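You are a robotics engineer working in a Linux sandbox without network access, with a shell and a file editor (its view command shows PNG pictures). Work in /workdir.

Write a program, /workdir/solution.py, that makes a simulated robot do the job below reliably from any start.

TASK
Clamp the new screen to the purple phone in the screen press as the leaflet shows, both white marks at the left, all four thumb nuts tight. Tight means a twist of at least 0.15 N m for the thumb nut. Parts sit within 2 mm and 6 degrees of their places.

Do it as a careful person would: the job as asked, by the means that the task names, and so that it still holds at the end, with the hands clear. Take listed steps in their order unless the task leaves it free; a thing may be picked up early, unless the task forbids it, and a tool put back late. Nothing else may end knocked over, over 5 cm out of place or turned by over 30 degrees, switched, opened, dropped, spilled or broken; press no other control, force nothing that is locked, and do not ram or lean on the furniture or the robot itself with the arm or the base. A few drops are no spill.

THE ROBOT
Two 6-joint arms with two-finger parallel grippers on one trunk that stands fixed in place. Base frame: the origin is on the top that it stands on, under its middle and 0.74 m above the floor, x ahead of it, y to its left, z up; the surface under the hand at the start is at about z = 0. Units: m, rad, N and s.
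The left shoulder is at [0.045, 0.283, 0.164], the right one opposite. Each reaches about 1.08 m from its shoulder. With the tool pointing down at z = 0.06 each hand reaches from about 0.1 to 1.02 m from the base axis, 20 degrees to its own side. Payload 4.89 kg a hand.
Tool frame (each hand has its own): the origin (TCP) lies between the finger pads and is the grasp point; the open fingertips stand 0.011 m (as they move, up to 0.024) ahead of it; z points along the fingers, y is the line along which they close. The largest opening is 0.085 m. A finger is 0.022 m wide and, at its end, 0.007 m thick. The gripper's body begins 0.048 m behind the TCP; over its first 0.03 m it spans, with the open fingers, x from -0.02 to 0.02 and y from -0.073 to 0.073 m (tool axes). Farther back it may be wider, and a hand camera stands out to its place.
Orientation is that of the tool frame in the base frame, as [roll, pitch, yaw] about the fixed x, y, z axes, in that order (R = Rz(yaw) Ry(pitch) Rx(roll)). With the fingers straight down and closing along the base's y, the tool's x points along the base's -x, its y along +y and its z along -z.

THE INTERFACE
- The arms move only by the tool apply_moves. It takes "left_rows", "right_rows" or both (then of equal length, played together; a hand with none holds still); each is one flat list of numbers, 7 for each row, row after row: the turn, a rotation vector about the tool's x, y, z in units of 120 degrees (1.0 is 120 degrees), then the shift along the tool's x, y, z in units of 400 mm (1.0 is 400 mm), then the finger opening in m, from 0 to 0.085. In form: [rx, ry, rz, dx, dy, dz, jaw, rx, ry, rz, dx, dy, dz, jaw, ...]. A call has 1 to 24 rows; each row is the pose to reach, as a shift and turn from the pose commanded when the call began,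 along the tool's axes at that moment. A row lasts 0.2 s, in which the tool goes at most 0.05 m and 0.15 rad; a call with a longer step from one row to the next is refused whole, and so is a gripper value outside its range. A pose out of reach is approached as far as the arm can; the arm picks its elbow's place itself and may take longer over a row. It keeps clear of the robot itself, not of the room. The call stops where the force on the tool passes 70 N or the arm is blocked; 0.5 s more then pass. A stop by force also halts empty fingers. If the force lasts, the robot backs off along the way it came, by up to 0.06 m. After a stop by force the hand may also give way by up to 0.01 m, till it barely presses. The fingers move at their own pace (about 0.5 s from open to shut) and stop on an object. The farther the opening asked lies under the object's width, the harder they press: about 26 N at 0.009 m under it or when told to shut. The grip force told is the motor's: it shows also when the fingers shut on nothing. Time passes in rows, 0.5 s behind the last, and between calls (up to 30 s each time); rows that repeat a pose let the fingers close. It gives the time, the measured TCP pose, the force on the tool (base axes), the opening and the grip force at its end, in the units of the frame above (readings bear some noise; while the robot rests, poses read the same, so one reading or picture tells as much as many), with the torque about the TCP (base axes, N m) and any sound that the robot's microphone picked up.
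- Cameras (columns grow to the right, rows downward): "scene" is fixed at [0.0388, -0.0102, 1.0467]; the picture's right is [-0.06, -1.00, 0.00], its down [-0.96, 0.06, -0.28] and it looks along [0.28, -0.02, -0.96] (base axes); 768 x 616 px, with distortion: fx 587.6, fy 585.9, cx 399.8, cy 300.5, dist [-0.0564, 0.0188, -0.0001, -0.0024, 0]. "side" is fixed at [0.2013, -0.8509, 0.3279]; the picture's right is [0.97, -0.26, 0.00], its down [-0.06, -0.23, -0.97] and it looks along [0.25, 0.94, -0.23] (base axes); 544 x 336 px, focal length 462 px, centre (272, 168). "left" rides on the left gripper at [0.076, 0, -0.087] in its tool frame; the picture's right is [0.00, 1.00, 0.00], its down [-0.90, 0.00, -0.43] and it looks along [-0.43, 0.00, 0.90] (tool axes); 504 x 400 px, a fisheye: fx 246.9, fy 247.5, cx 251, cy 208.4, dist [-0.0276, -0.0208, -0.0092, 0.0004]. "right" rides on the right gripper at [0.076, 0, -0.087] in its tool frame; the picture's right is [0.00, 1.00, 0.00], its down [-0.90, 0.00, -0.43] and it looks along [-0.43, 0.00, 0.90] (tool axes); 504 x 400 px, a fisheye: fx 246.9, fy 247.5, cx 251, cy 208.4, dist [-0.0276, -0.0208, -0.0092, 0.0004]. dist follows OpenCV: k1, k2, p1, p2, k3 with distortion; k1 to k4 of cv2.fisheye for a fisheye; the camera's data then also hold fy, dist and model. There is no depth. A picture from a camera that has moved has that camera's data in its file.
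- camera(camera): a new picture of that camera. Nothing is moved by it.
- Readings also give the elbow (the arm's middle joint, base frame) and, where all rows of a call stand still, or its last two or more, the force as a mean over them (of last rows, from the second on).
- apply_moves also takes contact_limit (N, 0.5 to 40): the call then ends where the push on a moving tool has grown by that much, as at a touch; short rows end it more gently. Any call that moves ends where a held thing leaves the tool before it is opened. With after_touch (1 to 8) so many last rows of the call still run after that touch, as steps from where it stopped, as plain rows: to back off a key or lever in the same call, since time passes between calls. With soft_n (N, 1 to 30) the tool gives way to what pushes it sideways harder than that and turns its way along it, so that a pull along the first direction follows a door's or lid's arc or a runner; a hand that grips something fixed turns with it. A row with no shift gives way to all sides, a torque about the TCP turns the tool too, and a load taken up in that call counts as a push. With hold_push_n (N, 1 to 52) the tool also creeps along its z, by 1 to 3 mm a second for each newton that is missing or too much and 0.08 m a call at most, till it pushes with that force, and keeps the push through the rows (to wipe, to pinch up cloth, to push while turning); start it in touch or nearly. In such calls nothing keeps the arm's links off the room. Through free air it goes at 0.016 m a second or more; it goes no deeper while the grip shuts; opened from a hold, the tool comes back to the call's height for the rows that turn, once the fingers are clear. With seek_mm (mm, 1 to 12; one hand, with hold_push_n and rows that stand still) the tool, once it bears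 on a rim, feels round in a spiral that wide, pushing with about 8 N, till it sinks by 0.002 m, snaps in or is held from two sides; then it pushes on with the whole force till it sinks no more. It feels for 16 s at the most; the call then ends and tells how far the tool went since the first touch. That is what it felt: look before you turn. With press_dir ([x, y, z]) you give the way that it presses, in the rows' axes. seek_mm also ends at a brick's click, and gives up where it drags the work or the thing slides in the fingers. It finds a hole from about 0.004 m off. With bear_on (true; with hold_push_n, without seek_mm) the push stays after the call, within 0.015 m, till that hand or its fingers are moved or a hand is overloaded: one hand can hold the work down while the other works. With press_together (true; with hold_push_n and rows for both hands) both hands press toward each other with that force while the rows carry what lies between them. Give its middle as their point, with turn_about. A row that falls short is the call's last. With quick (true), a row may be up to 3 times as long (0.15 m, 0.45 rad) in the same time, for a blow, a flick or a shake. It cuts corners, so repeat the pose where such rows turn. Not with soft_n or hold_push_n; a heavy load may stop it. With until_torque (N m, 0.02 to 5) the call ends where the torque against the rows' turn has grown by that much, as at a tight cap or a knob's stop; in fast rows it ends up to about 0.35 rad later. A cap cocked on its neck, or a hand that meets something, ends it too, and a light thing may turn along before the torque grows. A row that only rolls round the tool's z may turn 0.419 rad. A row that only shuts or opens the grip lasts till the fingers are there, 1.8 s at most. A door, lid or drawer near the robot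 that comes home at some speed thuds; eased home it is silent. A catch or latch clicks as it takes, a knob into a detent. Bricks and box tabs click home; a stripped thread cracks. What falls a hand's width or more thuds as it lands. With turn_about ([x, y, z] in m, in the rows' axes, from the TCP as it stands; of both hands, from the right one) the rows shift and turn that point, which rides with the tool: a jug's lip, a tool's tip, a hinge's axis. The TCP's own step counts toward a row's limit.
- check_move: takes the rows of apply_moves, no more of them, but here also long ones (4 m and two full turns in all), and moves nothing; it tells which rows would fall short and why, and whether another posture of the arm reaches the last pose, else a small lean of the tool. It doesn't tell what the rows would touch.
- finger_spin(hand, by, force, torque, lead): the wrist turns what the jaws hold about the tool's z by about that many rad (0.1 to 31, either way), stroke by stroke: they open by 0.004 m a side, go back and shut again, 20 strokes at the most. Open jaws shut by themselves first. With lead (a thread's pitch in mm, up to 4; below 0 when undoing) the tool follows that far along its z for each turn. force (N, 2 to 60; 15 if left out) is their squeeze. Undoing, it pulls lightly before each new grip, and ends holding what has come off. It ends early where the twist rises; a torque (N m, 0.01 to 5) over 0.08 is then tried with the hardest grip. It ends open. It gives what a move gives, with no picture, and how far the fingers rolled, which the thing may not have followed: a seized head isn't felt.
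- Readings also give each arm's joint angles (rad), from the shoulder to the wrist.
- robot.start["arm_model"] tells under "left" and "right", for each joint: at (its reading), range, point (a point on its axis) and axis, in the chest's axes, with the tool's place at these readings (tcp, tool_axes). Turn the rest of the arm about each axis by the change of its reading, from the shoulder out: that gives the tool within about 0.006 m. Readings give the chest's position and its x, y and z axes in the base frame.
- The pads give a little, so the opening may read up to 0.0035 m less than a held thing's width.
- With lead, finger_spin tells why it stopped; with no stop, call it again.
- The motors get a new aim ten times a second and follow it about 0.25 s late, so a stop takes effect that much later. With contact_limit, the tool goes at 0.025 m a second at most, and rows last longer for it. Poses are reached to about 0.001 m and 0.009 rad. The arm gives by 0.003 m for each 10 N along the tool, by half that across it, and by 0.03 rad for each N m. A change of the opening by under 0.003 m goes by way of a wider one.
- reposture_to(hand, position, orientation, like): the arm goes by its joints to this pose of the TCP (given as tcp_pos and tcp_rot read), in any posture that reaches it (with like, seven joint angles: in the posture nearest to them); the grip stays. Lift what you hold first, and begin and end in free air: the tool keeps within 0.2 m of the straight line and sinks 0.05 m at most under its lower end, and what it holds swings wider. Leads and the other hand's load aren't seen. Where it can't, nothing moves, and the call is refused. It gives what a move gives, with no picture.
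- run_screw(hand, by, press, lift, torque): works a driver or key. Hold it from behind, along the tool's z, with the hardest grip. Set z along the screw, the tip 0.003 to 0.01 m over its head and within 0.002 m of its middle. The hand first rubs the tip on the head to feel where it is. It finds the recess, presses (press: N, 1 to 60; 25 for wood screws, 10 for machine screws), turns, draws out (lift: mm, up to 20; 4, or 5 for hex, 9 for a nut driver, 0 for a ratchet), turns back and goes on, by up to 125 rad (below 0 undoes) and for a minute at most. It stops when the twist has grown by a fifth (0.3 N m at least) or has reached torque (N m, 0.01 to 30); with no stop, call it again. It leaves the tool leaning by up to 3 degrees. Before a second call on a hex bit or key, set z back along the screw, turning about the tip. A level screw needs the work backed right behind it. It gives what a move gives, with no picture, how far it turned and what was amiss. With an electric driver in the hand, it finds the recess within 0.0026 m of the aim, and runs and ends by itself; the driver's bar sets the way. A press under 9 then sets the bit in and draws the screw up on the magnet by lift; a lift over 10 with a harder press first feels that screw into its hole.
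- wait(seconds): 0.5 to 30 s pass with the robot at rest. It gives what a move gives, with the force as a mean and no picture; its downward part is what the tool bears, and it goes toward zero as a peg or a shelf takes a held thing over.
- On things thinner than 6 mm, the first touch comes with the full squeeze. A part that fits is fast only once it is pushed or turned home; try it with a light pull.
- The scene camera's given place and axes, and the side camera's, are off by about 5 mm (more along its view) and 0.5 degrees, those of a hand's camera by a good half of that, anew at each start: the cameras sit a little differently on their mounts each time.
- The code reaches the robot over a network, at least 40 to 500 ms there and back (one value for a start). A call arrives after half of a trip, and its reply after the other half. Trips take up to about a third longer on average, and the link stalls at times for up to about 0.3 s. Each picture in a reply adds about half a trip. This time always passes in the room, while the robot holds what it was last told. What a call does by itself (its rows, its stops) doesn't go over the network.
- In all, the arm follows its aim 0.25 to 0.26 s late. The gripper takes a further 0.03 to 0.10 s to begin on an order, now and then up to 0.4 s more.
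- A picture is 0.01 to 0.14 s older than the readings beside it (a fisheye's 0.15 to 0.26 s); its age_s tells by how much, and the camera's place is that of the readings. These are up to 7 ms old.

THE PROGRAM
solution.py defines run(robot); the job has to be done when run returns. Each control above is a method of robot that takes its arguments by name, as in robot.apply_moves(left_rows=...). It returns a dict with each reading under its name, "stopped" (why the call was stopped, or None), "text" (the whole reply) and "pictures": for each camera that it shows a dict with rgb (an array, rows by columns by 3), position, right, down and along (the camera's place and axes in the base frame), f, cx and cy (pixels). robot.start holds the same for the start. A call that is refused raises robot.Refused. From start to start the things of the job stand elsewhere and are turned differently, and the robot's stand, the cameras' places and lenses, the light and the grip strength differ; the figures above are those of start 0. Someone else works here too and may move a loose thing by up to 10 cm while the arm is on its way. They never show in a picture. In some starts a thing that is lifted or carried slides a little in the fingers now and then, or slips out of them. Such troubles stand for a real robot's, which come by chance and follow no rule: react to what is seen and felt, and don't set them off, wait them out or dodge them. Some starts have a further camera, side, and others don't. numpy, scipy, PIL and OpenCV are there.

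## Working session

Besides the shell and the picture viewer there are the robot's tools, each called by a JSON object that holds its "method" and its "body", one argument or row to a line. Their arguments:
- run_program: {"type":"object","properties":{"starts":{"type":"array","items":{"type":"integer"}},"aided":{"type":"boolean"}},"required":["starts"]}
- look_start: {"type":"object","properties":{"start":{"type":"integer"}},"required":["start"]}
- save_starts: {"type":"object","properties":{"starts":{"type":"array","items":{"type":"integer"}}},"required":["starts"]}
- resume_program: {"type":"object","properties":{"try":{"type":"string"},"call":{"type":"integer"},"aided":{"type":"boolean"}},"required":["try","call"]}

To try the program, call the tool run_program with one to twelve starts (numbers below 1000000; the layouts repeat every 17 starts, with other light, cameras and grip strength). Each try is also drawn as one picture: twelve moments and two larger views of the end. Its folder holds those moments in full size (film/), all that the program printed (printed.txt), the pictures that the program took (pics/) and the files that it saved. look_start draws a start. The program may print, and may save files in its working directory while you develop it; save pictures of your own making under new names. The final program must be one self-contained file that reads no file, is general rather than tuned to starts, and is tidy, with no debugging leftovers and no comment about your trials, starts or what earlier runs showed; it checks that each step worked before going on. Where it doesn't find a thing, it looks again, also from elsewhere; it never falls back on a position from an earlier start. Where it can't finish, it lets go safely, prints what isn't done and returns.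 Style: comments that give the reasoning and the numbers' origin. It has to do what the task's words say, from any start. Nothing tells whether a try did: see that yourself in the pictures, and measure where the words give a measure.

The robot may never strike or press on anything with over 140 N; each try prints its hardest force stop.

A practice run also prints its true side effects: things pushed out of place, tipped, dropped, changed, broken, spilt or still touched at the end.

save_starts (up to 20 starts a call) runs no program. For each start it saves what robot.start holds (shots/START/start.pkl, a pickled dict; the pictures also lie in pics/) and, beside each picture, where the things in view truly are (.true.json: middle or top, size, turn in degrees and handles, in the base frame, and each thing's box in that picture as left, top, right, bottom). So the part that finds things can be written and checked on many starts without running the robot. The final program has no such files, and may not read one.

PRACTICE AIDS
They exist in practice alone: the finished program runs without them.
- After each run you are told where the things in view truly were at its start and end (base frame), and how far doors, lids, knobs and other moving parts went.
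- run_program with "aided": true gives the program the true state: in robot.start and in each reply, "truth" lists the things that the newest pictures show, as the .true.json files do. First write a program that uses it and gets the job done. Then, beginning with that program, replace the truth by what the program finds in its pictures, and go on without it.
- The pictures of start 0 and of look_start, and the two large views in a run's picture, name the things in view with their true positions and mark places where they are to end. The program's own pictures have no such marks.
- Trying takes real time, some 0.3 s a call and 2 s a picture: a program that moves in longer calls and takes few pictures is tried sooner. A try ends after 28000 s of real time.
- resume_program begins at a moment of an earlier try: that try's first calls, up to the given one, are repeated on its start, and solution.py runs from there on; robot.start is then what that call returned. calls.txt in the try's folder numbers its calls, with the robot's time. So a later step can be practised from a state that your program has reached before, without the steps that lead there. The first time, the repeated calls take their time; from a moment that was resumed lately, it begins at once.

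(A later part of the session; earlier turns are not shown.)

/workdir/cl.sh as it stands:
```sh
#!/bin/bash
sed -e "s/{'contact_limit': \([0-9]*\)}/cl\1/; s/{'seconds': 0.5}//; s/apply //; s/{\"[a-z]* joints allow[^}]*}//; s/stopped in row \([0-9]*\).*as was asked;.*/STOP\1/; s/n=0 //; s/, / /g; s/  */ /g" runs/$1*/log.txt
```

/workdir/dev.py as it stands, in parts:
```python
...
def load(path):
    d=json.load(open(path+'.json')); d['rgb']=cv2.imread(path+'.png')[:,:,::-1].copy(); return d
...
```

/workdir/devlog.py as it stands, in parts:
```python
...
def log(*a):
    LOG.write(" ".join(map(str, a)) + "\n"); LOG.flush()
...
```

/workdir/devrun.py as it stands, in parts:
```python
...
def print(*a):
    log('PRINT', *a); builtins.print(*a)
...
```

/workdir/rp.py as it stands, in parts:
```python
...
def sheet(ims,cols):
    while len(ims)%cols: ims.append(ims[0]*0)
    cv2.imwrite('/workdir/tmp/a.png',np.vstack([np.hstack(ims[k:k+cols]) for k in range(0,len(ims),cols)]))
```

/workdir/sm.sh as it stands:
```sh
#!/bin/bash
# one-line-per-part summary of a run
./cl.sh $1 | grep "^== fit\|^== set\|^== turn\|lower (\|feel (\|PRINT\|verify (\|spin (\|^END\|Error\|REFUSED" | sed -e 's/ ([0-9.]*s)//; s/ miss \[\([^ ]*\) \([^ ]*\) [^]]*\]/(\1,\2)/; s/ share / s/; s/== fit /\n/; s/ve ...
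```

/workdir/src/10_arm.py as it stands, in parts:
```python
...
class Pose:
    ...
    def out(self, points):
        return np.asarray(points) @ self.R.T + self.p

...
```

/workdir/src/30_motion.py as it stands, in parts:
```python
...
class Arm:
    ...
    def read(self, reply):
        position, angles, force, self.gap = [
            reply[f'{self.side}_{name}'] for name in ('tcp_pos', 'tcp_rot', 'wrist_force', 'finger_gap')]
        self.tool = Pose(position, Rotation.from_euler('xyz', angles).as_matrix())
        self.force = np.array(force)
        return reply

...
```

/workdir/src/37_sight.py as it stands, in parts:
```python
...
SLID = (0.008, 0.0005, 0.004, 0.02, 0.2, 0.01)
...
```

```bash
cd /workdir && sed -i 's#runs/$1\*/log.txt#runs/$1/log.txt#' cl.sh; for s in 2 3 4 7; do echo "--- $s"; ./sm.sh 018_start$s | cut -c1-1500; done
```

```text
--- 2

phone L13.6(-0.6,-0.3) F-1.6(-1.9,-1.5) v[0.0 0.0 0.4] s1.00
screen L2.4(-0.1,-0.5) v[0.9 -0.1 -0.0] s1.00
pad L-0.3(-0.5,-0.1) v[0.7 -0.5 0.3] s1.00
plate L-0.2(0.2,0.1) v[-0.6 0.1 -0.5] s0.85
bar L-0.4(0.2,0.2) v[-0.1 -0.8 -0.2] s0.95
bar L-0.3(-0.2,-0.4) v[0.3 -1.0 -0.2] s0.97
buffer L-1.3(0.7,0.8) v[0.0 -0.9 0.1] s0.75
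buffer L-1.6(0.2,0.2) v[-1.0 -0.9 -0.0] s0.67
buffer L-0.5(0.0,0.0) v[-0.8 0.1 0.0] s0.69
buffer L13.4(-0.7,0.2) F-5.5(-2.6,1.1) v[-0.1 0.6 0.0] s0.73
nut L5.3(0.4,0.3) @0.07:26.01F v[0.4 1.2 0.3] s0.98
nut L4.7(-0.4,0.3) @0.07:26.00F v[0.4 1.3 0.3] s0.97
nut L5.2(0.9,0.1) @0.07:26.00F v[1.2 -0.5 0.2] s0.73
nut L7.4(0.0,0.2) @0.07:26.00F v[0.9 1.5 0.2] s0.81 v[0.9 1.5 0.2] s0.83 @0.07:15.64T v[-0.2 1.0 0.3] s0.97 @0.07:11.55T v[0.4 1.2 0.3] s0.95 @0.07:10.18T v[0.5 1.3 0.2] s0.80 @0.07:13.56T v[-0.2 -0.0 0.1] s0.81 @0.14:0.04T v[0.5 0.1 0.2] s0.91 @0.14:2.11T v[-0.1 0.6 0.1] s0.83 @0.14:2.34T v[0.4 -0.5 0.1] s0.80 @0.14:0.65T v[0.4 0.0 0.1] s0.83 @0.22:0.63T v[0.5 0.0 0.1] s0.78 @0.22:0.58T v[-0.2 0.2 0.2] s0.89 @0.22:3.73T v[0.1 0.1 0.1] s0.89 @0.22:0.82T v[-0.8 0.1 0.1] s0.91 @0.22:0.04T v[-0.4 0.1 0.1] s0.81 @0.22:0.19T v[-0.1 0.4 -0.0] s0.83 @0.22:0.37T v[0.0 -0.1 0.1] s0.94 @0.22:0.04T
END 3303
--- 3

phone L0.4(0.5,0.1) v[0.0 0.0 0.1] s0.99
screen L2.5(-0.2,0.1) v[-1.8 -0.0 -0.0] s0.45
pad!! the pad slipped out of the fingers
pad L5.6(-0.2,-0.4) F1.2(-1.2,-1.1) v[-0.4 -0.5 0.3] s1.00
plate L-1.7(-0.2,0.5) v[-0.4 -0.4 -0.4] s0.83
bar L-0.6(-0.0,0.8) v[-0.1 0.0 -0.2] s0.97
bar L-0.5(0.6,0.4) v[-0.2 -0.5 -0.1] s0.92
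buffer L-0.6(0.3,0.4) v[-1.3 -1.0 0.0] s0.62
buffer L13.3(0.3,0.4) F-6.9(-2.8,-0.2) v[-0.8 0.4 -0.1] s0.77
buffer L-0.4(-0.5,-0.3) v[0.8 1.2 0.0] s0.69
buffer L14.2(0.0,0.0) F-5.7(-3.6,0.3) v[0.3 -0.0 0.0] s0.79
nut L5.5(-0.1,0.1) @0.07:26.01F v[1.7 1.0 0.2] s0.92
nut L5.5(-0.2,0.4) @0.07:26.00F v[1.1 -0.9 0.3] s1.00
nut L5.0(0.1,0.1) @0.07:26.01F v[0.1 1.1 0.3] s0.91
nut L4.9(0.8,-0.1) @0.07:26.00F v[0.3 1.3 0.2] s0.84 v[0.4 1.3 0.2] s0.91 @0.07:13.47T v[1.2 0.5 0.3] s0.89 @0.07:10.72T v[-0.7 1.0 0.3] s0.95 @0.07:2.90T v[-1.1 0.5 0.2] s0.94 @0.07:14.05T v[0.3 0.3 -0.0] s0.77 @0.14:0.72T v[0.2 0.2 0.1] s0.92 @0.14:0.73T v[-0.2 0.8 0.2] s0.92 @0.14:9.04T v[0.1 0.0 -0.0] s0.91 @0.14:1.12T v[0.3 -0.3 -0.0] s0.84 @0.22:0.37T v[0.6 0.1 0.1] s0.86 @0.22:1.64T v[0.1 0.1 0.1] s0.88 @0.22:0.19T v[0.5 -0.0 -0.0] s0.81 @0.22:0.30T v[0.1 -0.2 -0.1] s0.83 @0.22:0.00T v[0.3 -0.2 0.1] s0.88 @0.22:0.37T v[0.2 0.0 0.2] s0.91 @0.22:0.19T v[0.2 -0.4 0.0] s0.70 @0.22:0.02T
END 3285
--- 4
== turn_press 1.7505953293476892
phone L-0.1(0.3,0.3) v[0.0 0.0 0.3] s0.95
screen L2.4(-0.2,0.0) v[-0.9 0.1 -0.0] s1.00
pad L-0.2(-0.0,-0.3) v[0.6 0.4 0.1] s1.00
plate L-0.2(0.1,-0.4) v[0.5 -0.3 -0.3] s0.89
bar L-0.4(-0.4,0.3) v[-0.0 0.5 -0.2] s0.97
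bar L0.5(0.3,-0.3) v[-0.1 -1.4 -0.1] s0.92
buffer L-0.7(0.0,-0.3) v[-1.6 0.4 -0.0] s0.75
buffer L15.7(-0.4,0.1) F-2.7(-4.5,-1.2) v[0.1 -0.1 -0.0] s0.71
buffer L15.6(0.2,-0.4) F-4.4(-2.4,0.1) v[-1.2 0.5 -0.0] s0.75
buffer L-2.1(-0.5,-0.4) v[-1.4 -0.1 -0.0] s0.83
nut!! the fingers shut to 0.0000 m which is not the width of the nut
nut L5.4(0.2,0.0) @0.07:26.01F v[0.3 0.8 0.2] s0.95
nut L5.5(-0.0,-0.2) @0.07:26.01F v[0.1 0.7 0.1] s0.72
nut L9.8(0.0,0.2) F6.8(0.8,-0.3) @0.07:26.01F v[0.5 0.5 0.2] s0.92
nut== set_down  L2.7(-0.2,0.0) L5.3(-0.2,0.7) @0.07:26.01F v[-0.6 -0.1 0.1] s0.77 v[-0.6 0.3 0.1] s0.70 @0.07:13.35T v[-0.2 0.6 0.2] s0.95 @0.07:11.80T v[0.6 0.5 0.2] s0.94 @0.07:9.98T v[0.7 0.1 0.1] s0.80 @0.07:12.72T v[0.2 0.3 -0.1] s0.91 @0.14:0.02T v[0.2 0.0 -0.1] s0.81 @0.14:0.04T v[0.1 0.0 -0.1] s0.78 @0.14:1.50T v[0.3 -0.3 -0.1] s0.84 @0.14:0.65T v[0.3 -0.4 -0.1] s0.81 @0.22:0.40T v[0.1 -0.2 -0.0] s0.92 @0.22:0.75T v[0.2 -0.3 -0.0] s0.88 @0.22:0.73T v[0.2 -0.5 -0.1] s0.80 @0.22:0.47T
END 3005
--- 7

phone L6.7(0.3,0.6) F4.8(0.5,0.7) L8.1(-0.2,0.4) F5.4(1.1,0.6) L8.6(-0.6,0.0) F2.1(0.8,0.1)!! the phone doesn't go into its place== set_down  L1.1(0.5,0.3)
phone L-0.2(1.5,-0.0) v[0.6 0.0 0.3] s0.99
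screen L3.0(0.4,0.4) v[-0.2 -0.5 -0.0] s1.00
pad L-0.4(-0.2,0.0) v[0.9 0.1 -0.0] s1.00
plate!! the plate slipped out of the fingers
plate L0.1(-0.4,1.1) v[-1.2 0.2 -0.5] s0.85
bar L-0.1(0.8,0.1) v[0.3 1.2 -0.2] s0.95
bar L-0.4(0.1,-0.3) v[0.1 -0.3 -0.2] s0.97
buffer L17.7(0.0,-0.7) F-2.5(-1.5,-0.6) v[-0.0 1.2 -0.1] s0.73
buffer L-1.8(-0.1,-0.1) v[-1.1 0.4 0.0] s0.77
buffer L13.3(-0.1,-0.5) F-5.8(0.7,0.5) v[-0.9 0.7 0.0] s0.96
buffer!! the buffer slipped out of the fingers
buffer L-0.4(-0.4,0.4) v[-0.7 1.5 0.1] s0.79
nut L5.6(0.0,0.5) @0.07:26.01F v[-0.1 0.8 0.2] s0.91
nut L5.6(-0.2,0.3) @0.07:26.01F v[0.9 -0.5 0.2] s0.80
nut L5.4(-0.2,0.1) @0.07:26.01F v[-0.4 0.7 0.2] s0.83
nut L3.6(-0.4,-0.4) @0.07:26.01F v[-1.1 0.1 0.2] s0.88 v[-1.1 -0.5 0.1] s0.84 @0.07:12.51T v[-0.5 0.8 0.2] s0.92 @0.07:11.99T v[1.0 0.8 0.2] s0.88 @0.07:11.33T v[0.9 0.3 0.2] s0.75 @0.07:12.50T v[0.0 -0.1 -0.1] s0.86 @0.14:0.04T v[-0.1 -0.0 0.0] s0.94 @0.14:0.30T v[-0.3 -0.2 0.1] s0.77 @0.14:1.45T v[0.3 0.1 0.1] s0.88 @0.14:0.04T v[-0.0 -0.1 -0.1] s0.81 @0.22:0.65T v[0.0 -0.1 -0.0] s0.95 @0.22:0.47T v[0.1 0.1 -0.0] s0.77 @0.22:0.82T v[0.3 0.1 0.0] s0.95 @0.22:0.91T v[-0.3 -0.0 -0.1] s0.84 @0.22:0.72T v[0.1 -0.2 -0.0] s0.89 @0.22:0.47T v[0.5 -0.4 -0.0] s0.64 @0.22:0.04T v[0.4 0.0 -0.1] s1.00 @0.22:0.89T v[-0.1 -0.1 -0.2] s0.86 @0.22:0.38T v[0.1 -0.2 -0.0] s0.89 @0.22:7.10T v[0.1 -0.4 -0.0] s0.73 @0.22:0.04T v[0.3 0.1 -0.0] s0.95 @0.22:0.19T v[-0.0 0.3 -0.1] s0.83 @0.22:8.41T v[0.1 -0.2 -0.0] s0.83 @0.22:0.38T v[0.0 -0.0 -0.0] s0.80 @0.22:5.31T v[0.2 0.2 0.1] s0.89 @0.22:0.04TPRINT Giving up: the nuts keep turning. Not done: tighten the nuts.
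END 3961
```

```bash
cd /workdir && cat > nuts.py <<'EOF'
import sys,re
L=open(f'runs/{sys.argv[1]}/log.txt').read().split('\n'); last={}; key=None; rows=[]
for l in L:
    if l.startswith('== tighten'): key=l[11:]; cur={'key':key}; rows.append(cur)
    elif key and 'measure nut' in l: cur['yaw']=float(re.search(r'yaw (\S+)',l)[1]); cur['z']=re.search(r'true \[(.*?)\]',l)[1]
    elif key and 'measure filled' in l: cur['press']=re.search(r'at (\[.*?\] \S+)',l)[1]
    elif key and ' finge ' in l: cur['spin']=re.sub(r".*(r=\[.*?\]).*gap=\S+ \S+ (.*) \{(.*)\}",r'\1 \2 \3',l).replace("the twist at the wrist rose to the torque asked for","TW").replace("it turns too hard or the strokes slip at about","SLIP").replace("'fingers rolled': ","").replace("'strokes': ","s")
for i,r in enumerate(rows):
    nxt=rows[i+4]['yaw'] if i+4<len(rows) else None
    print(r['key'][:22].replace('0.0',''), r.get('press'), r.get('spin'), 'nut turned', None if nxt is None else round(((r['yaw']-nxt)%360)/57.3,2))
EOF
python3 nuts.py 018_start7; python3 nuts.py 018_start3 | tail -12
```

```text
[-36 -46] 7 [308.5, 381.7, 0.0] -73.4 r=[-3.133, 0.002, -3.04] TW 12.514, s6 nut turned 6.14
[36 46] 7 [307.8, 382.3, 0.0] -72.8 r=[-3.14, 0.0, 1.988] TW 11.99, s6 nut turned 5.86
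[-36  46] 7 [308.0, 381.6, 0.0] -72.9 r=[-3.142, -0.011, -2.815] TW 11.327, s6 nut turned 4.9
[ 36 -46] 7 [307.9, 382.2, 0.0] -73.1 r=[3.14, -0.021, -3.061] TW 12.497, s9 nut turned 6.16
[-36 -46] 0.14 [307.1, 381.4, 0.0] -73.8 r=[3.14, -0.007, -1.126] TW 0.035, s2 nut turned 0.16
[36 46] 0.14 [306.3, 381.6, 0.0] -73.4 r=[-3.142, 0.004, 2.99] TW 0.297, s2 nut turned 0.52
[-36  46] 0.14 [307.0, 381.3, 0.0] -73.3 r=[-3.14, -0.002, 1.677] TW 1.449, s3 nut turned 1.75
[ 36 -46] 0.14 [306.4, 381.8, 0.0] -73.5 r=[-3.141, 0.007, -2.154] TW 0.035, s2 nut turned 0.12
[-36 -46] 0.22 [306.2, 381.1, 0.0] -74.1 r=[-3.138, 0.009, -0.794] TW 0.646, s2 nut turned 0.66
[36 46] 0.22 [305.9, 381.5, 0.0] -73.9 r=[3.139, -0.005, -1.693] TW 0.471, s2 nut turned 0.45
[-36  46] 0.22 [305.9, 381.4, 0.0] -73.9 r=[3.141, 0.0, -1.231] TW 0.82, s2 nut turned 0.77
[ 36 -46] 0.22 [305.6, 381.9, 0.0] -73.9 r=[3.14, 0.003, -0.818] TW 0.908, s2 nut turned 0.72
[-36 -46] 0.22 [306.5, 381.3, 0.0] -74.2 r=[3.14, 0.004, -0.743] TW 0.716, s2 nut turned 0.51
[36 46] 0.22 [306.1, 381.5, 0.0] -74.1 r=[3.135, 0.0, -0.41] TW 0.471, s2 nut turned 0.3
[-36  46] 0.22 [306.7, 381.5, 0.0] -74.1 r=[-3.14, -0.002, -0.253] TW 0.035, s2 nut turned 0.09
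[ 36 -46] 0.22 [305.9, 381.7, 0.0] -74.1 r=[-3.14, 0.0, -0.661] TW 0.89, s2 nut turned 0.4
[-36 -46] 0.22 [306.2, 381.1, 0.0] -74.6 r=[3.136, -0.003, -1.452] TW 0.384, s2 nut turned 0.16
[36 46] 0.22 [305.7, 381.4, 0.0] -74.5 r=[3.141, 0.005, -0.775] TW 7.103, s6 nut turned 0.35
[-36  46] 0.22 [305.9, 381.2, 0.0] -74.4 r=[3.141, -0.007, -0.836] TW 0.035, s2 nut turned 0.09
[ 36 -46] 0.22 [305.4, 381.3, 0.0] -73.9 r=[3.14, 0.0, -0.763] TW 0.192, s2 nut turned 0.1
[-36 -46] 0.22 [305.2, 380.7, 0.0] -74.3 r=[-3.14, -0.005, -0.497] TW 8.412, s10 nut turned None
[36 46] 0.22 [305.2, 380.7, 0.0] -74.3 r=[3.14, 0.0, -1.358] TW 0.384, s2 nut turned None
[-36  46] 0.22 [304.8, 380.3, 0.0] -74.4 r=[-3.14, 0.007, -2.616] TW 5.306, s4 nut turned None
[ 36 -46] 0.22 [304.8, 381.0, 0.0] -74.1 r=[-3.141, 0.01, -2.429] TW 0.035, s2 nut turned None
[-36 -46] 0.14 [363.4, 81.8, 0.0] -89.1 r=[-3.135, -0.002, -2.604] TW 0.716, s2 nut turned 0.68
[36 46] 0.14 [363.2, 81.3, 0.0] -88.7 r=[3.14, -0.005, -2.78] TW 0.733, s2 nut turned 0.87
[-36  46] 0.14 [363.0, 80.9, 0.0] -88.6 r=[-3.135, -0.002, -2.058] TW 9.041, s6 nut turned 3.44
[ 36 -46] 0.14 [363.2, 81.2, 0.0] -88.6 r=[-3.14, 0.005, 2.95] TW 1.117, s3 nut turned 1.34
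[-36 -46] 0.22 [363.4, 81.2, 0.0] -88.6 r=[-3.138, 0.005, 2.791] TW 0.367, s2 nut turned 0.03
[36 46] 0.22 [362.6, 81.1, 0.0] -88.4 r=[-3.142, 0.005, -2.62] TW 1.641, s4 nut turned 2.15
[-36  46] 0.22 [362.9, 80.4, 0.0] -88.4 r=[-3.14, 0.002, 3.087] TW 0.192, s2 nut turned 0.09
[ 36 -46] 0.22 [362.6, 80.9, 0.0] -88.6 r=[-3.14, -0.003, 2.74] TW 0.297, s2 nut turned 0.24
[-36 -46] 0.22 [362.4, 80.6, 0.0] -88.6 r=[-3.14, -0.002, 2.735] TW 0.0, s2 nut turned None
[36 46] 0.22 [362.0, 80.7, 0.0] -88.3 r=[-3.138, -0.003, 1.986] TW 0.367, s2 nut turned None
[-36  46] 0.22 [362.0, 80.4, 0.0] -88.2 r=[3.138, 0.003, 1.52] TW 0.192, s2 nut turned None
[ 36 -46] 0.22 [362.4, 80.9, 0.0] -88.4 r=[3.137, -0.005, -1.668] TW 0.017, s2 nut turned None
```

```bash
cd /workdir && ./cl.sh 018_start3 | grep -B4 -A1 "feel (" | cut -c1-420 | sed -n 7,20p; ./cl.sh 018_start3 | sed -n '/== fit screen/,/== fit pad/p' | grep -v "^#.* [lr] n=\|wait" | cut -c1-220
```

```text
--
#242 t=396.6 l n=1 cl6 p=[320.3 120.9 98.1] r=[3.14 0.002 1.578] F=[0.1 -0.4 0.2] T=[-0.01 0.03 -0.02] gap=0.0173 40.5 
#243 t=399.4 l n=23 {'soft_n': 1.5 'contact_limit': 6} p=[319.8 121.4 89.9] r=[3.14 0.002 1.578] F=[-0.6 0.3 0.3] T=[0.01 0.01 -0.01] gap=0.0173 40.5 STOP12
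 lower (0.0s) 13.3 miss [0.3 0.4 13.3]
#244 t=404.7 l n=3 {'hold_push_n': 10 'seek_mm': 4 'press_dir': [0.0019999986666669333 -0.0015926497311820572 0.9999967317307429]} p=[320.2 118.4 69.7] r=[3.134 0.005 1.578] F=[-0.6 -0.6 3.0] T=[-0.03 0.03 0.02] gap=0.0173 40.5 stopped in row 3 (left hand): it sank and bears again or is held from two sides; the commanded pose is now the measured one 
 feel (0.0s) -6.9 miss [-2.8 -0.2 -6.9]
#245 t=405.9 l n=2 p=[320.6 118.2 68.9] r=[3.134 0.005 1.578] F=[-0.3 0.8 1.0] T=[0.04 -0.01 0.0] gap=0.0322 0.1 
--
#290 t=462.1 l n=1 cl6 p=[409.5 47.2 98.2] r=[-3.138 -0.003 2.616] F=[-0.4 -0.5 0.0] T=[-0.04 -0.03 0.04] gap=0.0179 40.8 
#291 t=464.9 l n=24 {'soft_n': 1.5 'contact_limit': 6} p=[409.7 47.1 90.5] r=[-3.138 -0.003 2.616] F=[0.0 0.8 0.3] T=[0.0 0.0 -0.01] gap=0.0179 40.4 STOP12
 lower (0.0s) 14.2 miss [0.0 0.0 14.2]
#292 t=470.2 l n=3 {'hold_push_n': 10 'seek_mm': 4 'press_dir': [-0.0029999955000020247 0.0035926296944117334 0.9999890464594494]} p=[412.7 45.1 70.6] r=[-3.136 -0.002 2.616] F=[0.0 0.3 1.8] T=[-0.02 0.0 0.01] gap=0.0176 40.4 stopped in row 3 (left hand): it sank and bears again or is held from two sides; the commanded pose is now the measured one 
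 feel (0.0s) -5.7 miss [-3.6 0.3 -5.7]
#293 t=471.4 l n=2 p=[412.7 45.3 69.5] r=[-3.136 -0.002 2.616] F=[-0.1 0.0 -0.7] T=[0.0 0.0 0.01] gap=0.032 0.2 
== fit screen
 picking (0.1s) screen 0.40 left lean 0.00 direct True
#42 camera left pic 8
#45 camera left pic 9
#49 camera left pic 10
 CALIB left 3 share 0.96 [364.8 82.4 0.0] -90.0 tilt 0.0 mount [-0.7 -0.3 2.6] [ 7.3 -1.3 -0.9] | true [0.2 -0.4 -0.0] yaw -90.0 tilt 0
 notice (2.3s) nut[347 -50]1.00 nut[321 150]0.52 buffer[230 142]1.00 buffer[466 178]1.00
 notice (2.5s) nut[321 150]0.52 buffer[232 141]1.00 buffer[466 176]0.99 nut[345 -51]1.00
 notice (2.3s) nut[321 150]0.52 nut[345 -51]1.00 buffer[467 178]1.00 buffer[233 142]1.00
#53 camera left pic 11
 notice (1.3s) nut[321 150]0.52 screen[382 290]0.76 buffer[466 178]1.00 buffer[487 314]1.00
 measure screen 0.01 d=[-4.8 0.1 -0.0] [-0.0 0.0 1.0] share 0.78 at [382.1 284.9 12.0] 90.0 tilt 0.0 | true [-0.1 0.1 0.0] yaw -90.0 tilt 0
 measure screen 0.01 d=[-4.5 0.1 -0.3] [-7.0 8.0 1.0] share 0.79 at [382.0 285.2 11.7] 90.1 tilt 0.6 | true [-0.0 -0.2 0.3] yaw -90.0 tilt 0
 picking (0.0s) screen 0.14 left lean 0.00 direct True
#60 camera left pic 12
 measure screen 0.002 d=[1.4 0.3 0.6] [0.0 2.0 0.0] share 0.72 at [381.8 286.2 12.6] 89.7 tilt 0.3 | true [0.2 -1.2 -0.6] yaw -90.0 tilt 0
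 measure screen 0.008 d=[1.3 0.5 0.9] [-1.0 6.0 3.0] share 0.73 at [381.6 286.2 12.9] 89.9 tilt 0.6 | true [0.4 -1.2 -0.9] yaw -90.0 tilt 0
#67 camera left pic 13
 measure screen 0.002 d=[-0.0 0.1 0.1] [0.0 6.0 1.0] share 0.67 at [366.0 81.0 74.0] -90.1 tilt 0.4 | true [-1.0 1.0 -1.0] yaw 90.0 tilt 0
 measure screen 0.008 d=[-0.1 0.2 0.1] [0.0 8.0 3.0] share 0.69 at [366.1 81.0 74.1] -90.0 tilt 0.5 | true [-1.1 1.0 -1.1] yaw 90.0 tilt 0
 measure filled press 0.0015 d=[0.3 0.0 -0.0] [-0.0 -0.0 -3.0] share 0.94 at [364.9 82.1 -0.0] -90.2 tilt 0.0 | true [0.1 -0.1 0.0] yaw -90.0 tilt 0
#70 camera left pic 14
 measure screen 0.002 d=[0.3 0.1 0.3] [0.0 -2.0 1.0] share 0.57 at [365.4 79.6 40.3] -90.2 tilt 0.2 | true [-0.4 1.4 -1.3] yaw 90.0 tilt 0
 measure screen 0.008 d=[0.2 0.3 0.6] [-1.0 1.0 5.0] share 0.60 at [365.5 79.7 40.6] -89.9 tilt 0.2 | true [-0.5 1.3 -1.6] yaw 90.0 tilt 0
 measure filled press 0.0015 d=[0.6 0.1 0.0] [0.0 -0.0 3.0] share 0.89 at [364.9 81.6 -0.0] -90.0 tilt 0.0 | true [0.1 0.4 0.0] yaw -90.0 tilt 0
 lower (0.0s) 2.5 miss [-0.2 0.1 2.5]
#78 camera left pic 15
 measure filled press 0.0015 d=[-0.8 -0.1 -0.0] [0.0 0.0 -2.0] share 0.88 at [364.8 82.4 -0.0] -90.1 tilt 0.0 | true [0.2 -0.4 0.0] yaw -90.0 tilt 0
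 measure screen mark 0.002 d=[-1.8 -0.0 -0.0] [0.0 -0.0 -0.0] share 0.45 at [364.9 83.6 21.0] -90.1 tilt 0.0 | true [0.1 -3.6 0.0] yaw 90.0 tilt 1
 verify (0.1s) screen [-1.8 -0.0 -0.0] share 0.45
== fit pad
```

```bash
cd /workdir && export OMP_NUM_THREADS=1 && cat > slides.py <<'EOF'
# true pose of the held part in the tool frame at each picture
import sys,pickle,numpy as np,glob
from scipy.spatial.transform import Rotation as Rot
np.set_printoptions(precision=1,suppress=True)
for d in sorted(glob.glob(f'runs/{sys.argv[1]}*')):
    P=pickle.load(open(d+'/pics.pkl','rb')); ref=None; out=[]
    for i,(n,cam,o,c,t) in enumerate(P):
        if cam=='scene' or not t: continue
        if o[cam+'_finger_force']<10 or o[cam+'_finger_gap']<.01: ref=None; continue
        p=np.array(o[cam+'_tcp_pos']); R=Rot.from_euler('xyz',o[cam+'_tcp_rot']).as_matrix()
        th=min([x for x in t if x['name']!='screen press'],key=lambda x:np.linalg.norm(x['centre']-p-R[:,2]*.02)); l=R.T@(th['centre']-p)*1000
        if ref is None: ref=l; t0=th['tilt']
        elif np.abs(l-ref).max()>1.9 or abs(th['tilt']-t0)>2: out.append(f"{th['name'][-6:]}#{n} {l-ref} tilt {th['tilt']}")
    print(d[5:],'; '.join(out))
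EOF
python3 slides.py 018; ./cl.sh 018_start3 | grep "measure buffer 0.00[28]" | sed -n 1,16p | sed 's/ at .*|/ /; s/ yaw.*//' ; for s in 1 3 7 14; do ./cl.sh 018_start$s | grep -B3 "slipped out" | grep "^#" | cut -c1-200; echo; done
```

```text
018_start1 
018_start14 
018_start2 
018_start3 ne pad#113 [ 0.2  0.6 -0.2] tilt 0
018_start4  plate#126 [ 0.  -0.4  4.4] tilt 0;  plate#129 [ 0.2 -0.3  3.8] tilt 1
018_start7  phone#35 [-0.1 -0.8 -0. ] tilt 5;  phone#38 [ 0.5 -0.7 -0.5] tilt 3;  phone#45 [-0.2 -0.5 -0.1] tilt 5;  phone#48 [-0.  -0.5 -0.6] tilt 3;  plate#198 [ 0.2  0.4 -0.3] tilt 1;  plate#201 [ 0.   0.8 -0.3] tilt 1
 measure buffer 0.002 d=[-0.7 0.1 0.1] [-0.0 0.0 0.0] share 0.96  true [0.5 0.3 0.8]
 measure buffer 0.008 d=[-0.4 0.2 0.6] [-0.0 0.0 0.0] share 0.96  true [0.3 -0.0 0.3]
 measure buffer 0.002 d=[0.2 0.0 -0.1] [-0.0 -0.0 -0.0] share 1.00  true [0.5 0.6 0.1]
 measure buffer 0.008 d=[-0.9 0.1 -1.7] [-0.0 -0.0 -0.0] share 1.00  true [1.5 1.1 1.7]
 measure buffer 0.002 d=[-0.3 1.6 0.0] [-0.0 -0.0 0.0] share 0.62  true [0.9 -0.4 -0.0]
 measure buffer 0.002 d=[-1.6 -0.0 0.0] [0.0 -0.0 -0.0] share 0.85  true [-0.7 1.0 1.0]
 measure buffer 0.008 d=[-2.4 -0.2 -1.0] [0.0 -0.0 -0.0] share 1.00  true [-1.3 1.4 2.1]
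 measure buffer 0.002 d=[-0.3 0.0 -0.1] [-0.0 -0.0 -0.0] share 0.56  true [0.0 1.8 0.8]
 measure buffer 0.008 d=[-3.9 -0.4 -5.0] [0.0 -0.0 -0.0] share 1.00  true [-0.4 5.4 5.8]
 measure buffer 0.002 d=[0.8 -0.4 -0.1] [0.0 0.0 -0.0] share 0.77  true [-0.1 0.2 0.1]
 measure buffer 0.002 d=[-0.8 -0.0 -0.1] [0.0 -0.0 -0.0] share 0.96  true [-0.2 0.8 0.1]
 measure buffer 0.008 d=[-1.9 -0.3 -1.6] [0.0 -0.0 -0.0] share 0.96  true [-0.4 1.9 1.6]
 measure buffer 0.002 d=[0.0 -0.0 -0.1] [0.0 -0.0 -0.0] share 0.69  true [0.2 0.8 0.5]
 measure buffer 0.008 d=[-2.4 -0.3 -3.2] [0.0 -0.0 -0.0] share 0.77  true [-0.1 3.2 3.7]
 measure buffer 0.002 d=[-0.8 -1.2 0.0] [0.0 0.0 -0.0] share 0.69  true [-1.1 0.1 -0.0]
 measure buffer 0.002 d=[-0.9 -0.0 -0.1] [0.0 -0.0 -0.0] share 0.96  true [-0.6 -0.3 0.1]
#83 t=150.0 l n=4 p=[238.1 -233.8 42.9] r=[3.14 -0.007 1.574] F=[0.6 -0.3 -0.8] T=[-0.04 0.0 -0.01] gap=0.0592 29.0 
#84 t=151.4 l n=4 p=[236.8 -234.8 114.2] r=[3.14 -0.007 1.574] F=[0.3 0.2 -0.8] T=[-0.03 -0.01 -0.01] gap=0.0592 28.7 
#85 t=154.1 l n=8 p=[333.7 9.4 113.9] r=[-3.136 0.016 1.621] F=[0.0 0.0 1.4] T=[0.0 0.01 0.01] gap=0.0 23.1 stopped in row 8 (left hand): the held thing left the tool; the commanded pose is now the me

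#90 t=180.6 r n=4 p=[287.4 -184.5 114.8] r=[-3.14 -0.007 -1.572] F=[-0.9 0.7 -0.3] T=[0.01 -0.02 -0.01] gap=0.0594 40.6 
#91 t=183.8 l n=12 p=[559.0 458.7 262.1] r=[-3.136 0.005 2.461] F=[0.0 -0.3 -0.1] T=[0.03 0.01 -0.01] gap=0.071 0.0 
#92 t=185.5 r n=8 p=[352.1 -56.1 114.7] r=[3.141 -0.009 -1.571] F=[-0.3 0.1 0.5] T=[0.0 0.04 0.0] gap=0.0001 29.3 stopped in row 6 (right hand): the held thing left the tool; the commanded pose is now

#172 t=356.2 l n=3 p=[331.5 113.2 45.4] r=[-3.142 0.0 1.572] F=[1.0 0.4 -1.2] T=[-0.02 0.01 0.0] gap=0.059 22.0 
#173 t=357.9 l n=4 p=[332.6 113.3 116.5] r=[-3.142 0.0 1.572] F=[0.4 1.0 -1.9] T=[0.02 0.01 0.01] gap=0.059 22.1 
#174 t=360.2 l n=9 p=[349.6 286.5 113.6] r=[3.14 0.012 1.736] F=[-0.3 -0.4 1.1] T=[0.04 0.0 0.0] gap=0.0 15.8 stopped in row 7 (left hand): the held thing left the tool; the commanded pose is now the 
#359 t=721.8 l n=3 p=[332.0 733.9 38.9] r=[-3.138 0.0 3.142] F=[-0.5 0.2 -0.5] T=[0.0 0.02 0.01] gap=0.0171 22.2 
#360 t=723.6 l n=4 p=[331.5 733.9 114.0] r=[-3.141 0.002 3.142] F=[0.6 -0.3 0.1] T=[-0.04 0.02 0.01] gap=0.0171 21.9 
#361 t=726.0 l n=13 p=[371.8 531.0 114.8] r=[3.137 -0.004 2.81] F=[-0.7 0.5 0.5] T=[0.0 0.02 0.01] gap=0.0 18.1 stopped in row 8 (left hand): the held thing left the tool; the commanded pose is now th

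#22 t=73.6 l n=3 p=[289.4 278.9 45.3] r=[-3.141 0.007 1.585] F=[0.2 -0.1 -0.7] T=[-0.02 0.03 0.04] gap=0.0601 19.8 
#23 t=75.2 l n=4 p=[290.1 277.3 113.3] r=[-3.141 0.007 1.585] F=[-0.9 0.0 -1.4] T=[0.02 -0.01 -0.03] gap=0.0601 19.3 
#24 t=77.7 l n=7 p=[319.8 73.0 115.7] r=[3.141 -0.012 1.327] F=[0.5 -0.4 0.4] T=[-0.01 0.0 0.02] gap=0.0002 15.8 stopped in row 7 (left hand): the held thing left the tool; the commanded pose is now t
```

```bash
cd /workdir && export OMP_NUM_THREADS=1
for s in 1 14; do ./cl.sh 018_start$s | grep -A22 "slipped out" | grep "camera\|notice" | head -5| cut -c1-150; done; ./cl.sh 018_start3 | grep -A8 "slipped out" | grep "camera\|notice"; ./cl.sh 018_start7 | grep -A8 "slipped out" | grep "camera\|notice"
```

```text
#87 camera left pic 15
 notice (2.3s) nut[367 -126]1.00 buffer[438 36]0.77 nut[430 -69]0.73
#89 camera scene pic 16
 notice (4.0s) nut[444 -133]0.92 buffer[416 205]0.93 plate[332 -235]0.72 nut[367 -126]1.00 buffer[427 140]1.00 buffer[438 36]0.77 nut[430 -69]0.73 bar
#92 camera left pic 17
#26 camera left pic 5
 notice (2.4s) 
#28 camera scene pic 6
 notice (5.3s) bar[150 6]0.58 screen[375 284]0.69 bar[160 222]0.72 buffer[415 202]1.00 buffer[164 128]1.00 buffer[463 152]0.89 nut[470 19]0.83 nut[418
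#31 camera left pic 7
#94 camera right pic 18
 notice (2.5s) plate[381 -183]0.77 pad[380 -59]0.92 nut[441 -54]0.93
#176 camera left pic 28
 notice (1.7s) bar[401 252]0.98 nut[442 203]1.00 plate[369 249]0.60 bar[457 256]0.60 nut[431 394]0.85
#363 camera left pic 60
 notice (0.3s) 
```

```bash
cd /workdir && export OMP_NUM_THREADS=1 && cat > pm2.py <<'EOF'
# usage: pm2.py cols scale run:idx ...
import sys, pickle, cv2, numpy as np
cols=int(sys.argv[1]); sc=float(sys.argv[2]); ims=[]; C={}
for a in sys.argv[3:]:
    r,i=a.split(':'); C[r]=C.get(r) or pickle.load(open(f'runs/{r}/pics.pkl','rb')); P=C[r]
    im=np.ascontiguousarray(P[int(i)][3]['rgb'][:,:,::-1])
    if im.shape[0]!=400: im=cv2.resize(im,(504,400),interpolation=cv2.INTER_AREA)
    im=cv2.resize(im,None,fx=sc,fy=sc,interpolation=cv2.INTER_CUBIC); cv2.putText(im,a,(3,14),0,0.5,(0,255,255),1); ims.append(im)
while len(ims)%cols: ims.append(ims[0]*0)
cv2.imwrite('tmp/a.png',np.vstack([np.hstack(ims[k:k+cols]) for k in range(0,len(ims),cols)]))
EOF
python3 pm2.py 3 1 018_start1:15 018_start14:5 018_start3:18 018_start7:28 018_start3:11 018_start3:15
```

```text
(no output)
```

View /workdir/tmp/a.png

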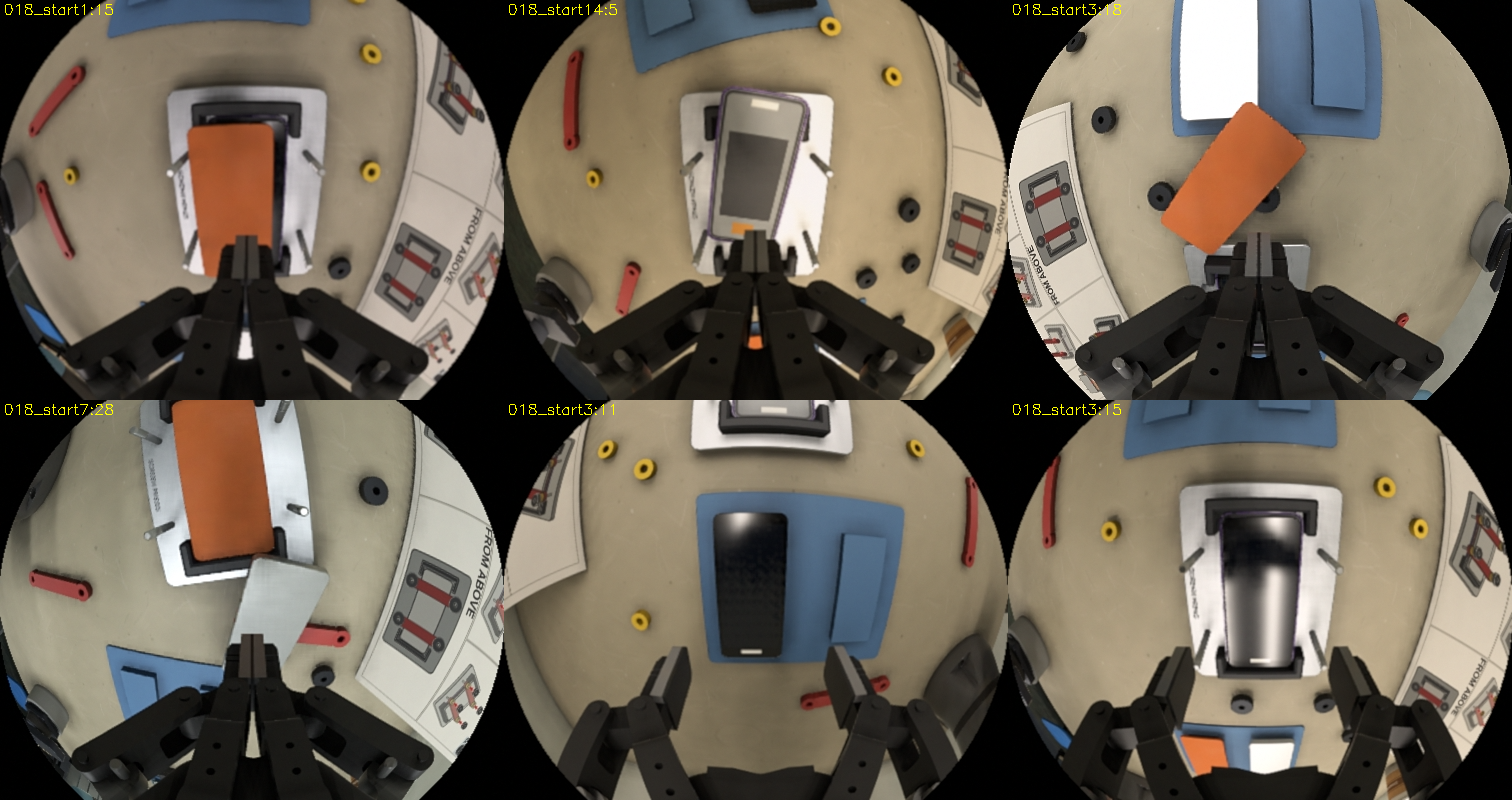

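```bash
cd /workdir && for s in 1 2 3 4 7; do ./cl.sh 018_start$s | grep -B14 "measure screen mark" | grep "lower\|screen mark" | cut -c1-170; done; grep -h "FINAL" runs/018_start1/log.txt | cut -c1-330; grep -h "^END" runs/018*/log.txt; ./cl.sh 018_start7 | sed -n '/== fit phone/,/feel/p' | tail -16 | grep -v "wait\|camera" | cut -c1-250; for s in 1 2 3 4 7; do ./cl.sh 018_start$s | grep "measure \(nut\|buffer\|bar\|plate\|pad\|phone\|screen\) 0.01 " | sed 's/ measure \([a-z]*\).*share \([0-9.]*\).*/\1 \2/'; done | sort | awk '{a[$1]=a[$1]" "$2} END{for(k in a) print k, substr(a[k],1,110)}'
```

```text
 lower (0.0s) 1.4 miss [-0.3 0.1 1.4]
 measure screen mark 0.002 d=[2.8 0.1 0.0] [0.0 0.0 -0.0] share 1.00 at [333.3 5.5 21.0] -86.8 tilt 0.0 | true [-0.3 0.5 -0.0] yaw -87.0 tilt 1
 lower (0.0s) 2.4 miss [-0.1 -0.5 2.4]
 measure screen mark 0.002 d=[0.9 -0.1 -0.0] [0.0 -0.0 0.0] share 1.00 at [363.9 -36.3 21.0] -71.6 tilt 0.0 | true [1.1 0.3 0.0] yaw -71.0 tilt 0
 lower (0.0s) 2.5 miss [-0.2 0.1 2.5]
 measure screen mark 0.002 d=[-1.8 -0.0 -0.0] [0.0 -0.0 -0.0] share 0.45 at [364.9 83.6 21.0] -90.1 tilt 0.0 | true [0.1 -3.6 0.0] yaw 90.0 tilt 1
 lower (0.0s) 2.4 miss [-0.2 0.0 2.4]
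 measure screen mark 0.002 d=[-0.9 0.1 -0.0] [0.0 -0.0 -0.0] share 1.00 at [419.3 354.9 21.0] -91.3 tilt 0.0 | true [-0.3 0.1 0.0] yaw -91.0 tilt 0
 measure screen mark 0.002 d=[-0.2 -0.5 -0.0] [0.0 -0.0 0.0] share 1.00 at [311.9 381.5 21.0] -73.0 tilt 0.0 | true [0.1 0.5 0.0] yaw -73.0 tilt 0
FINAL [('press', [0.333, 0.008, 0.032], -87.0, 0), ('phone', [0.333, 0.008, 0.018], -87.0, 0), ('screen', [0.333, 0.006, 0.023], -87.0, 1), ('pad', [0.322, 0.002, 0.034], -86.0, 0), ('plate', [0.33, -0.238, 0.016], -93.0, 0), ('bar', [0.121, 0.103, 0.005], 119.0, 0), ('bar', [0.092, -0.04, 0.005], -169.0, 0), ('buffer', [0.428, 
END real 1079.995126247406 cpu 244.400411237
END real 886.2829377651215 cpu 227.968901776
END real 3303.632606267929 cpu 93.861929878
END real 3285.2166500091553 cpu 100.01845979
END real 3005.7598099708557 cpu 107.455614103
END real 3961.8654985427856 cpu 125.099670524
#284 t=572.8 l n=5 p=[148.0 593.3 115.9] r=[-3.136 0.548 1.183] F=[0.0 -0.7 0.4] T=[0.02 -0.01 -0.01] gap=0.0178 21.9 
#285 t=579.2 l n=22 p=[249.5 552.5 144.7] r=[-3.112 -0.461 -1.571] F=[0.2 -0.5 0.3] T=[-0.01 0.02 -0.03] gap=0.0178 21.2 
#286 t=584.4 l n=21 p=[333.4 494.4 195.4] r=[3.138 0.546 2.066] F=[0.4 -0.1 -0.5] T=[-0.01 0.03 0.0] gap=0.0178 21.9 
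#287 t=585.9 l n=3 p=[342.7 438.4 114.4] r=[3.14 0.553 1.873] F=[-0.7 0.0 0.9] T=[-0.01 0.02 -0.05] gap=0.0178 22.2 
#288 t=587.4 l n=2 cl6 p=[342.7 438.4 99.7] r=[3.14 0.553 1.864] F=[-0.4 0.6 -0.1] T=[-0.01 0.01 -0.01] gap=0.0178 22.0 
 measure buffer 0.002 d=[-0.6 0.0 -0.0] [-0.0 -0.0 -0.0] share 0.86 at [345.5 429.1 71.8] 106.8 tilt 0.2 | true [-1.5 2.9 0.2] yaw -104.0 tilt 0
 measure buffer 0.008 d=[-2.1 -0.1 -0.8] [-0.0 -0.0 -0.0] share 0.86 at [346.0 427.7 71.0] 106.8 tilt 0.2 | true [-2.0 4.3 1.0] yaw -104.0 tilt 0
 measure filled press 0.0015 d=[0.2 -0.7 -0.0] [-0.0 0.0 -5.0] share 0.74 at [311.9 381.5 0.0] -73.1 tilt 0.0 | true [0.1 0.5 -0.0] yaw -73.0 tilt 0
#291 t=590.6 l n=1 cl6 p=[342.1 438.1 95.1] r=[-3.135 0.543 1.87] F=[0.7 -0.5 -0.1] T=[-0.01 -0.01 0.0] gap=0.0178 22.5 
#292 t=591.6 l n=1 p=[343.5 438.1 95.2] r=[-3.133 0.552 1.87] F=[-0.4 -0.8 0.6] T=[0.01 -0.04 -0.03] gap=0.0178 21.5 
#293 t=594.0 l n=24 {'soft_n': 1.5 'contact_limit': 6} p=[343.7 438.2 90.7] r=[-3.133 0.552 1.87] F=[0.9 0.3 1.0] T=[0.0 0.0 0.01] gap=0.0178 22.0 STOP8
 lower (0.0s) 17.7 miss [0.0 -0.7 17.8]
#294 t=599.4 l n=3 {'hold_push_n': 10 'seek_mm': 4 'press_dir': [0.5243912314639697 0.007316360676270561 0.8514460095802646]} p=[344.3 437.2 70.3] r=[-3.121 0.564 1.869] F=[0.8 1.5 2.4] T=[0.05 0.01 -0.02] gap=0.0168 21.8 stopped in row 3 (left hand)
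 feel (0.0s) -2.5 miss [-1.5 -0.6 -2.5]
screen  0.74 0.78 0.79 0.97 0.98 0.98 0.98 0.99 0.99 1.00
pad  0.50 1.00 1.00 1.00 1.00 1.00 1.00 1.00 1.00 1.00 1.00 1.00
nut  0.92 0.95 0.95 0.95 0.97 0.97 0.97 0.98 0.98 1.00 1.00 1.00 1.00 1.00 1.00 1.00 1.00 1.00
buffer  0.71 0.75 0.92 0.94 0.94 0.96 0.96 0.96 0.98 1.00 1.00 1.00 1.00 1.00 1.00 1.00 1.00
plate  0.48 0.51 0.80 0.98 0.99 1.00 1.00 1.00 1.00 1.00 1.00 1.00
phone  0.95 0.95 0.96 0.99 1.00 1.00 1.00 1.00 1.00 1.00 1.00 1.00
bar  0.98 0.98 1.00 1.00 1.00 1.00 1.00 1.00 1.00 1.00 1.00 1.00 1.00 1.00 1.00 1.00
```

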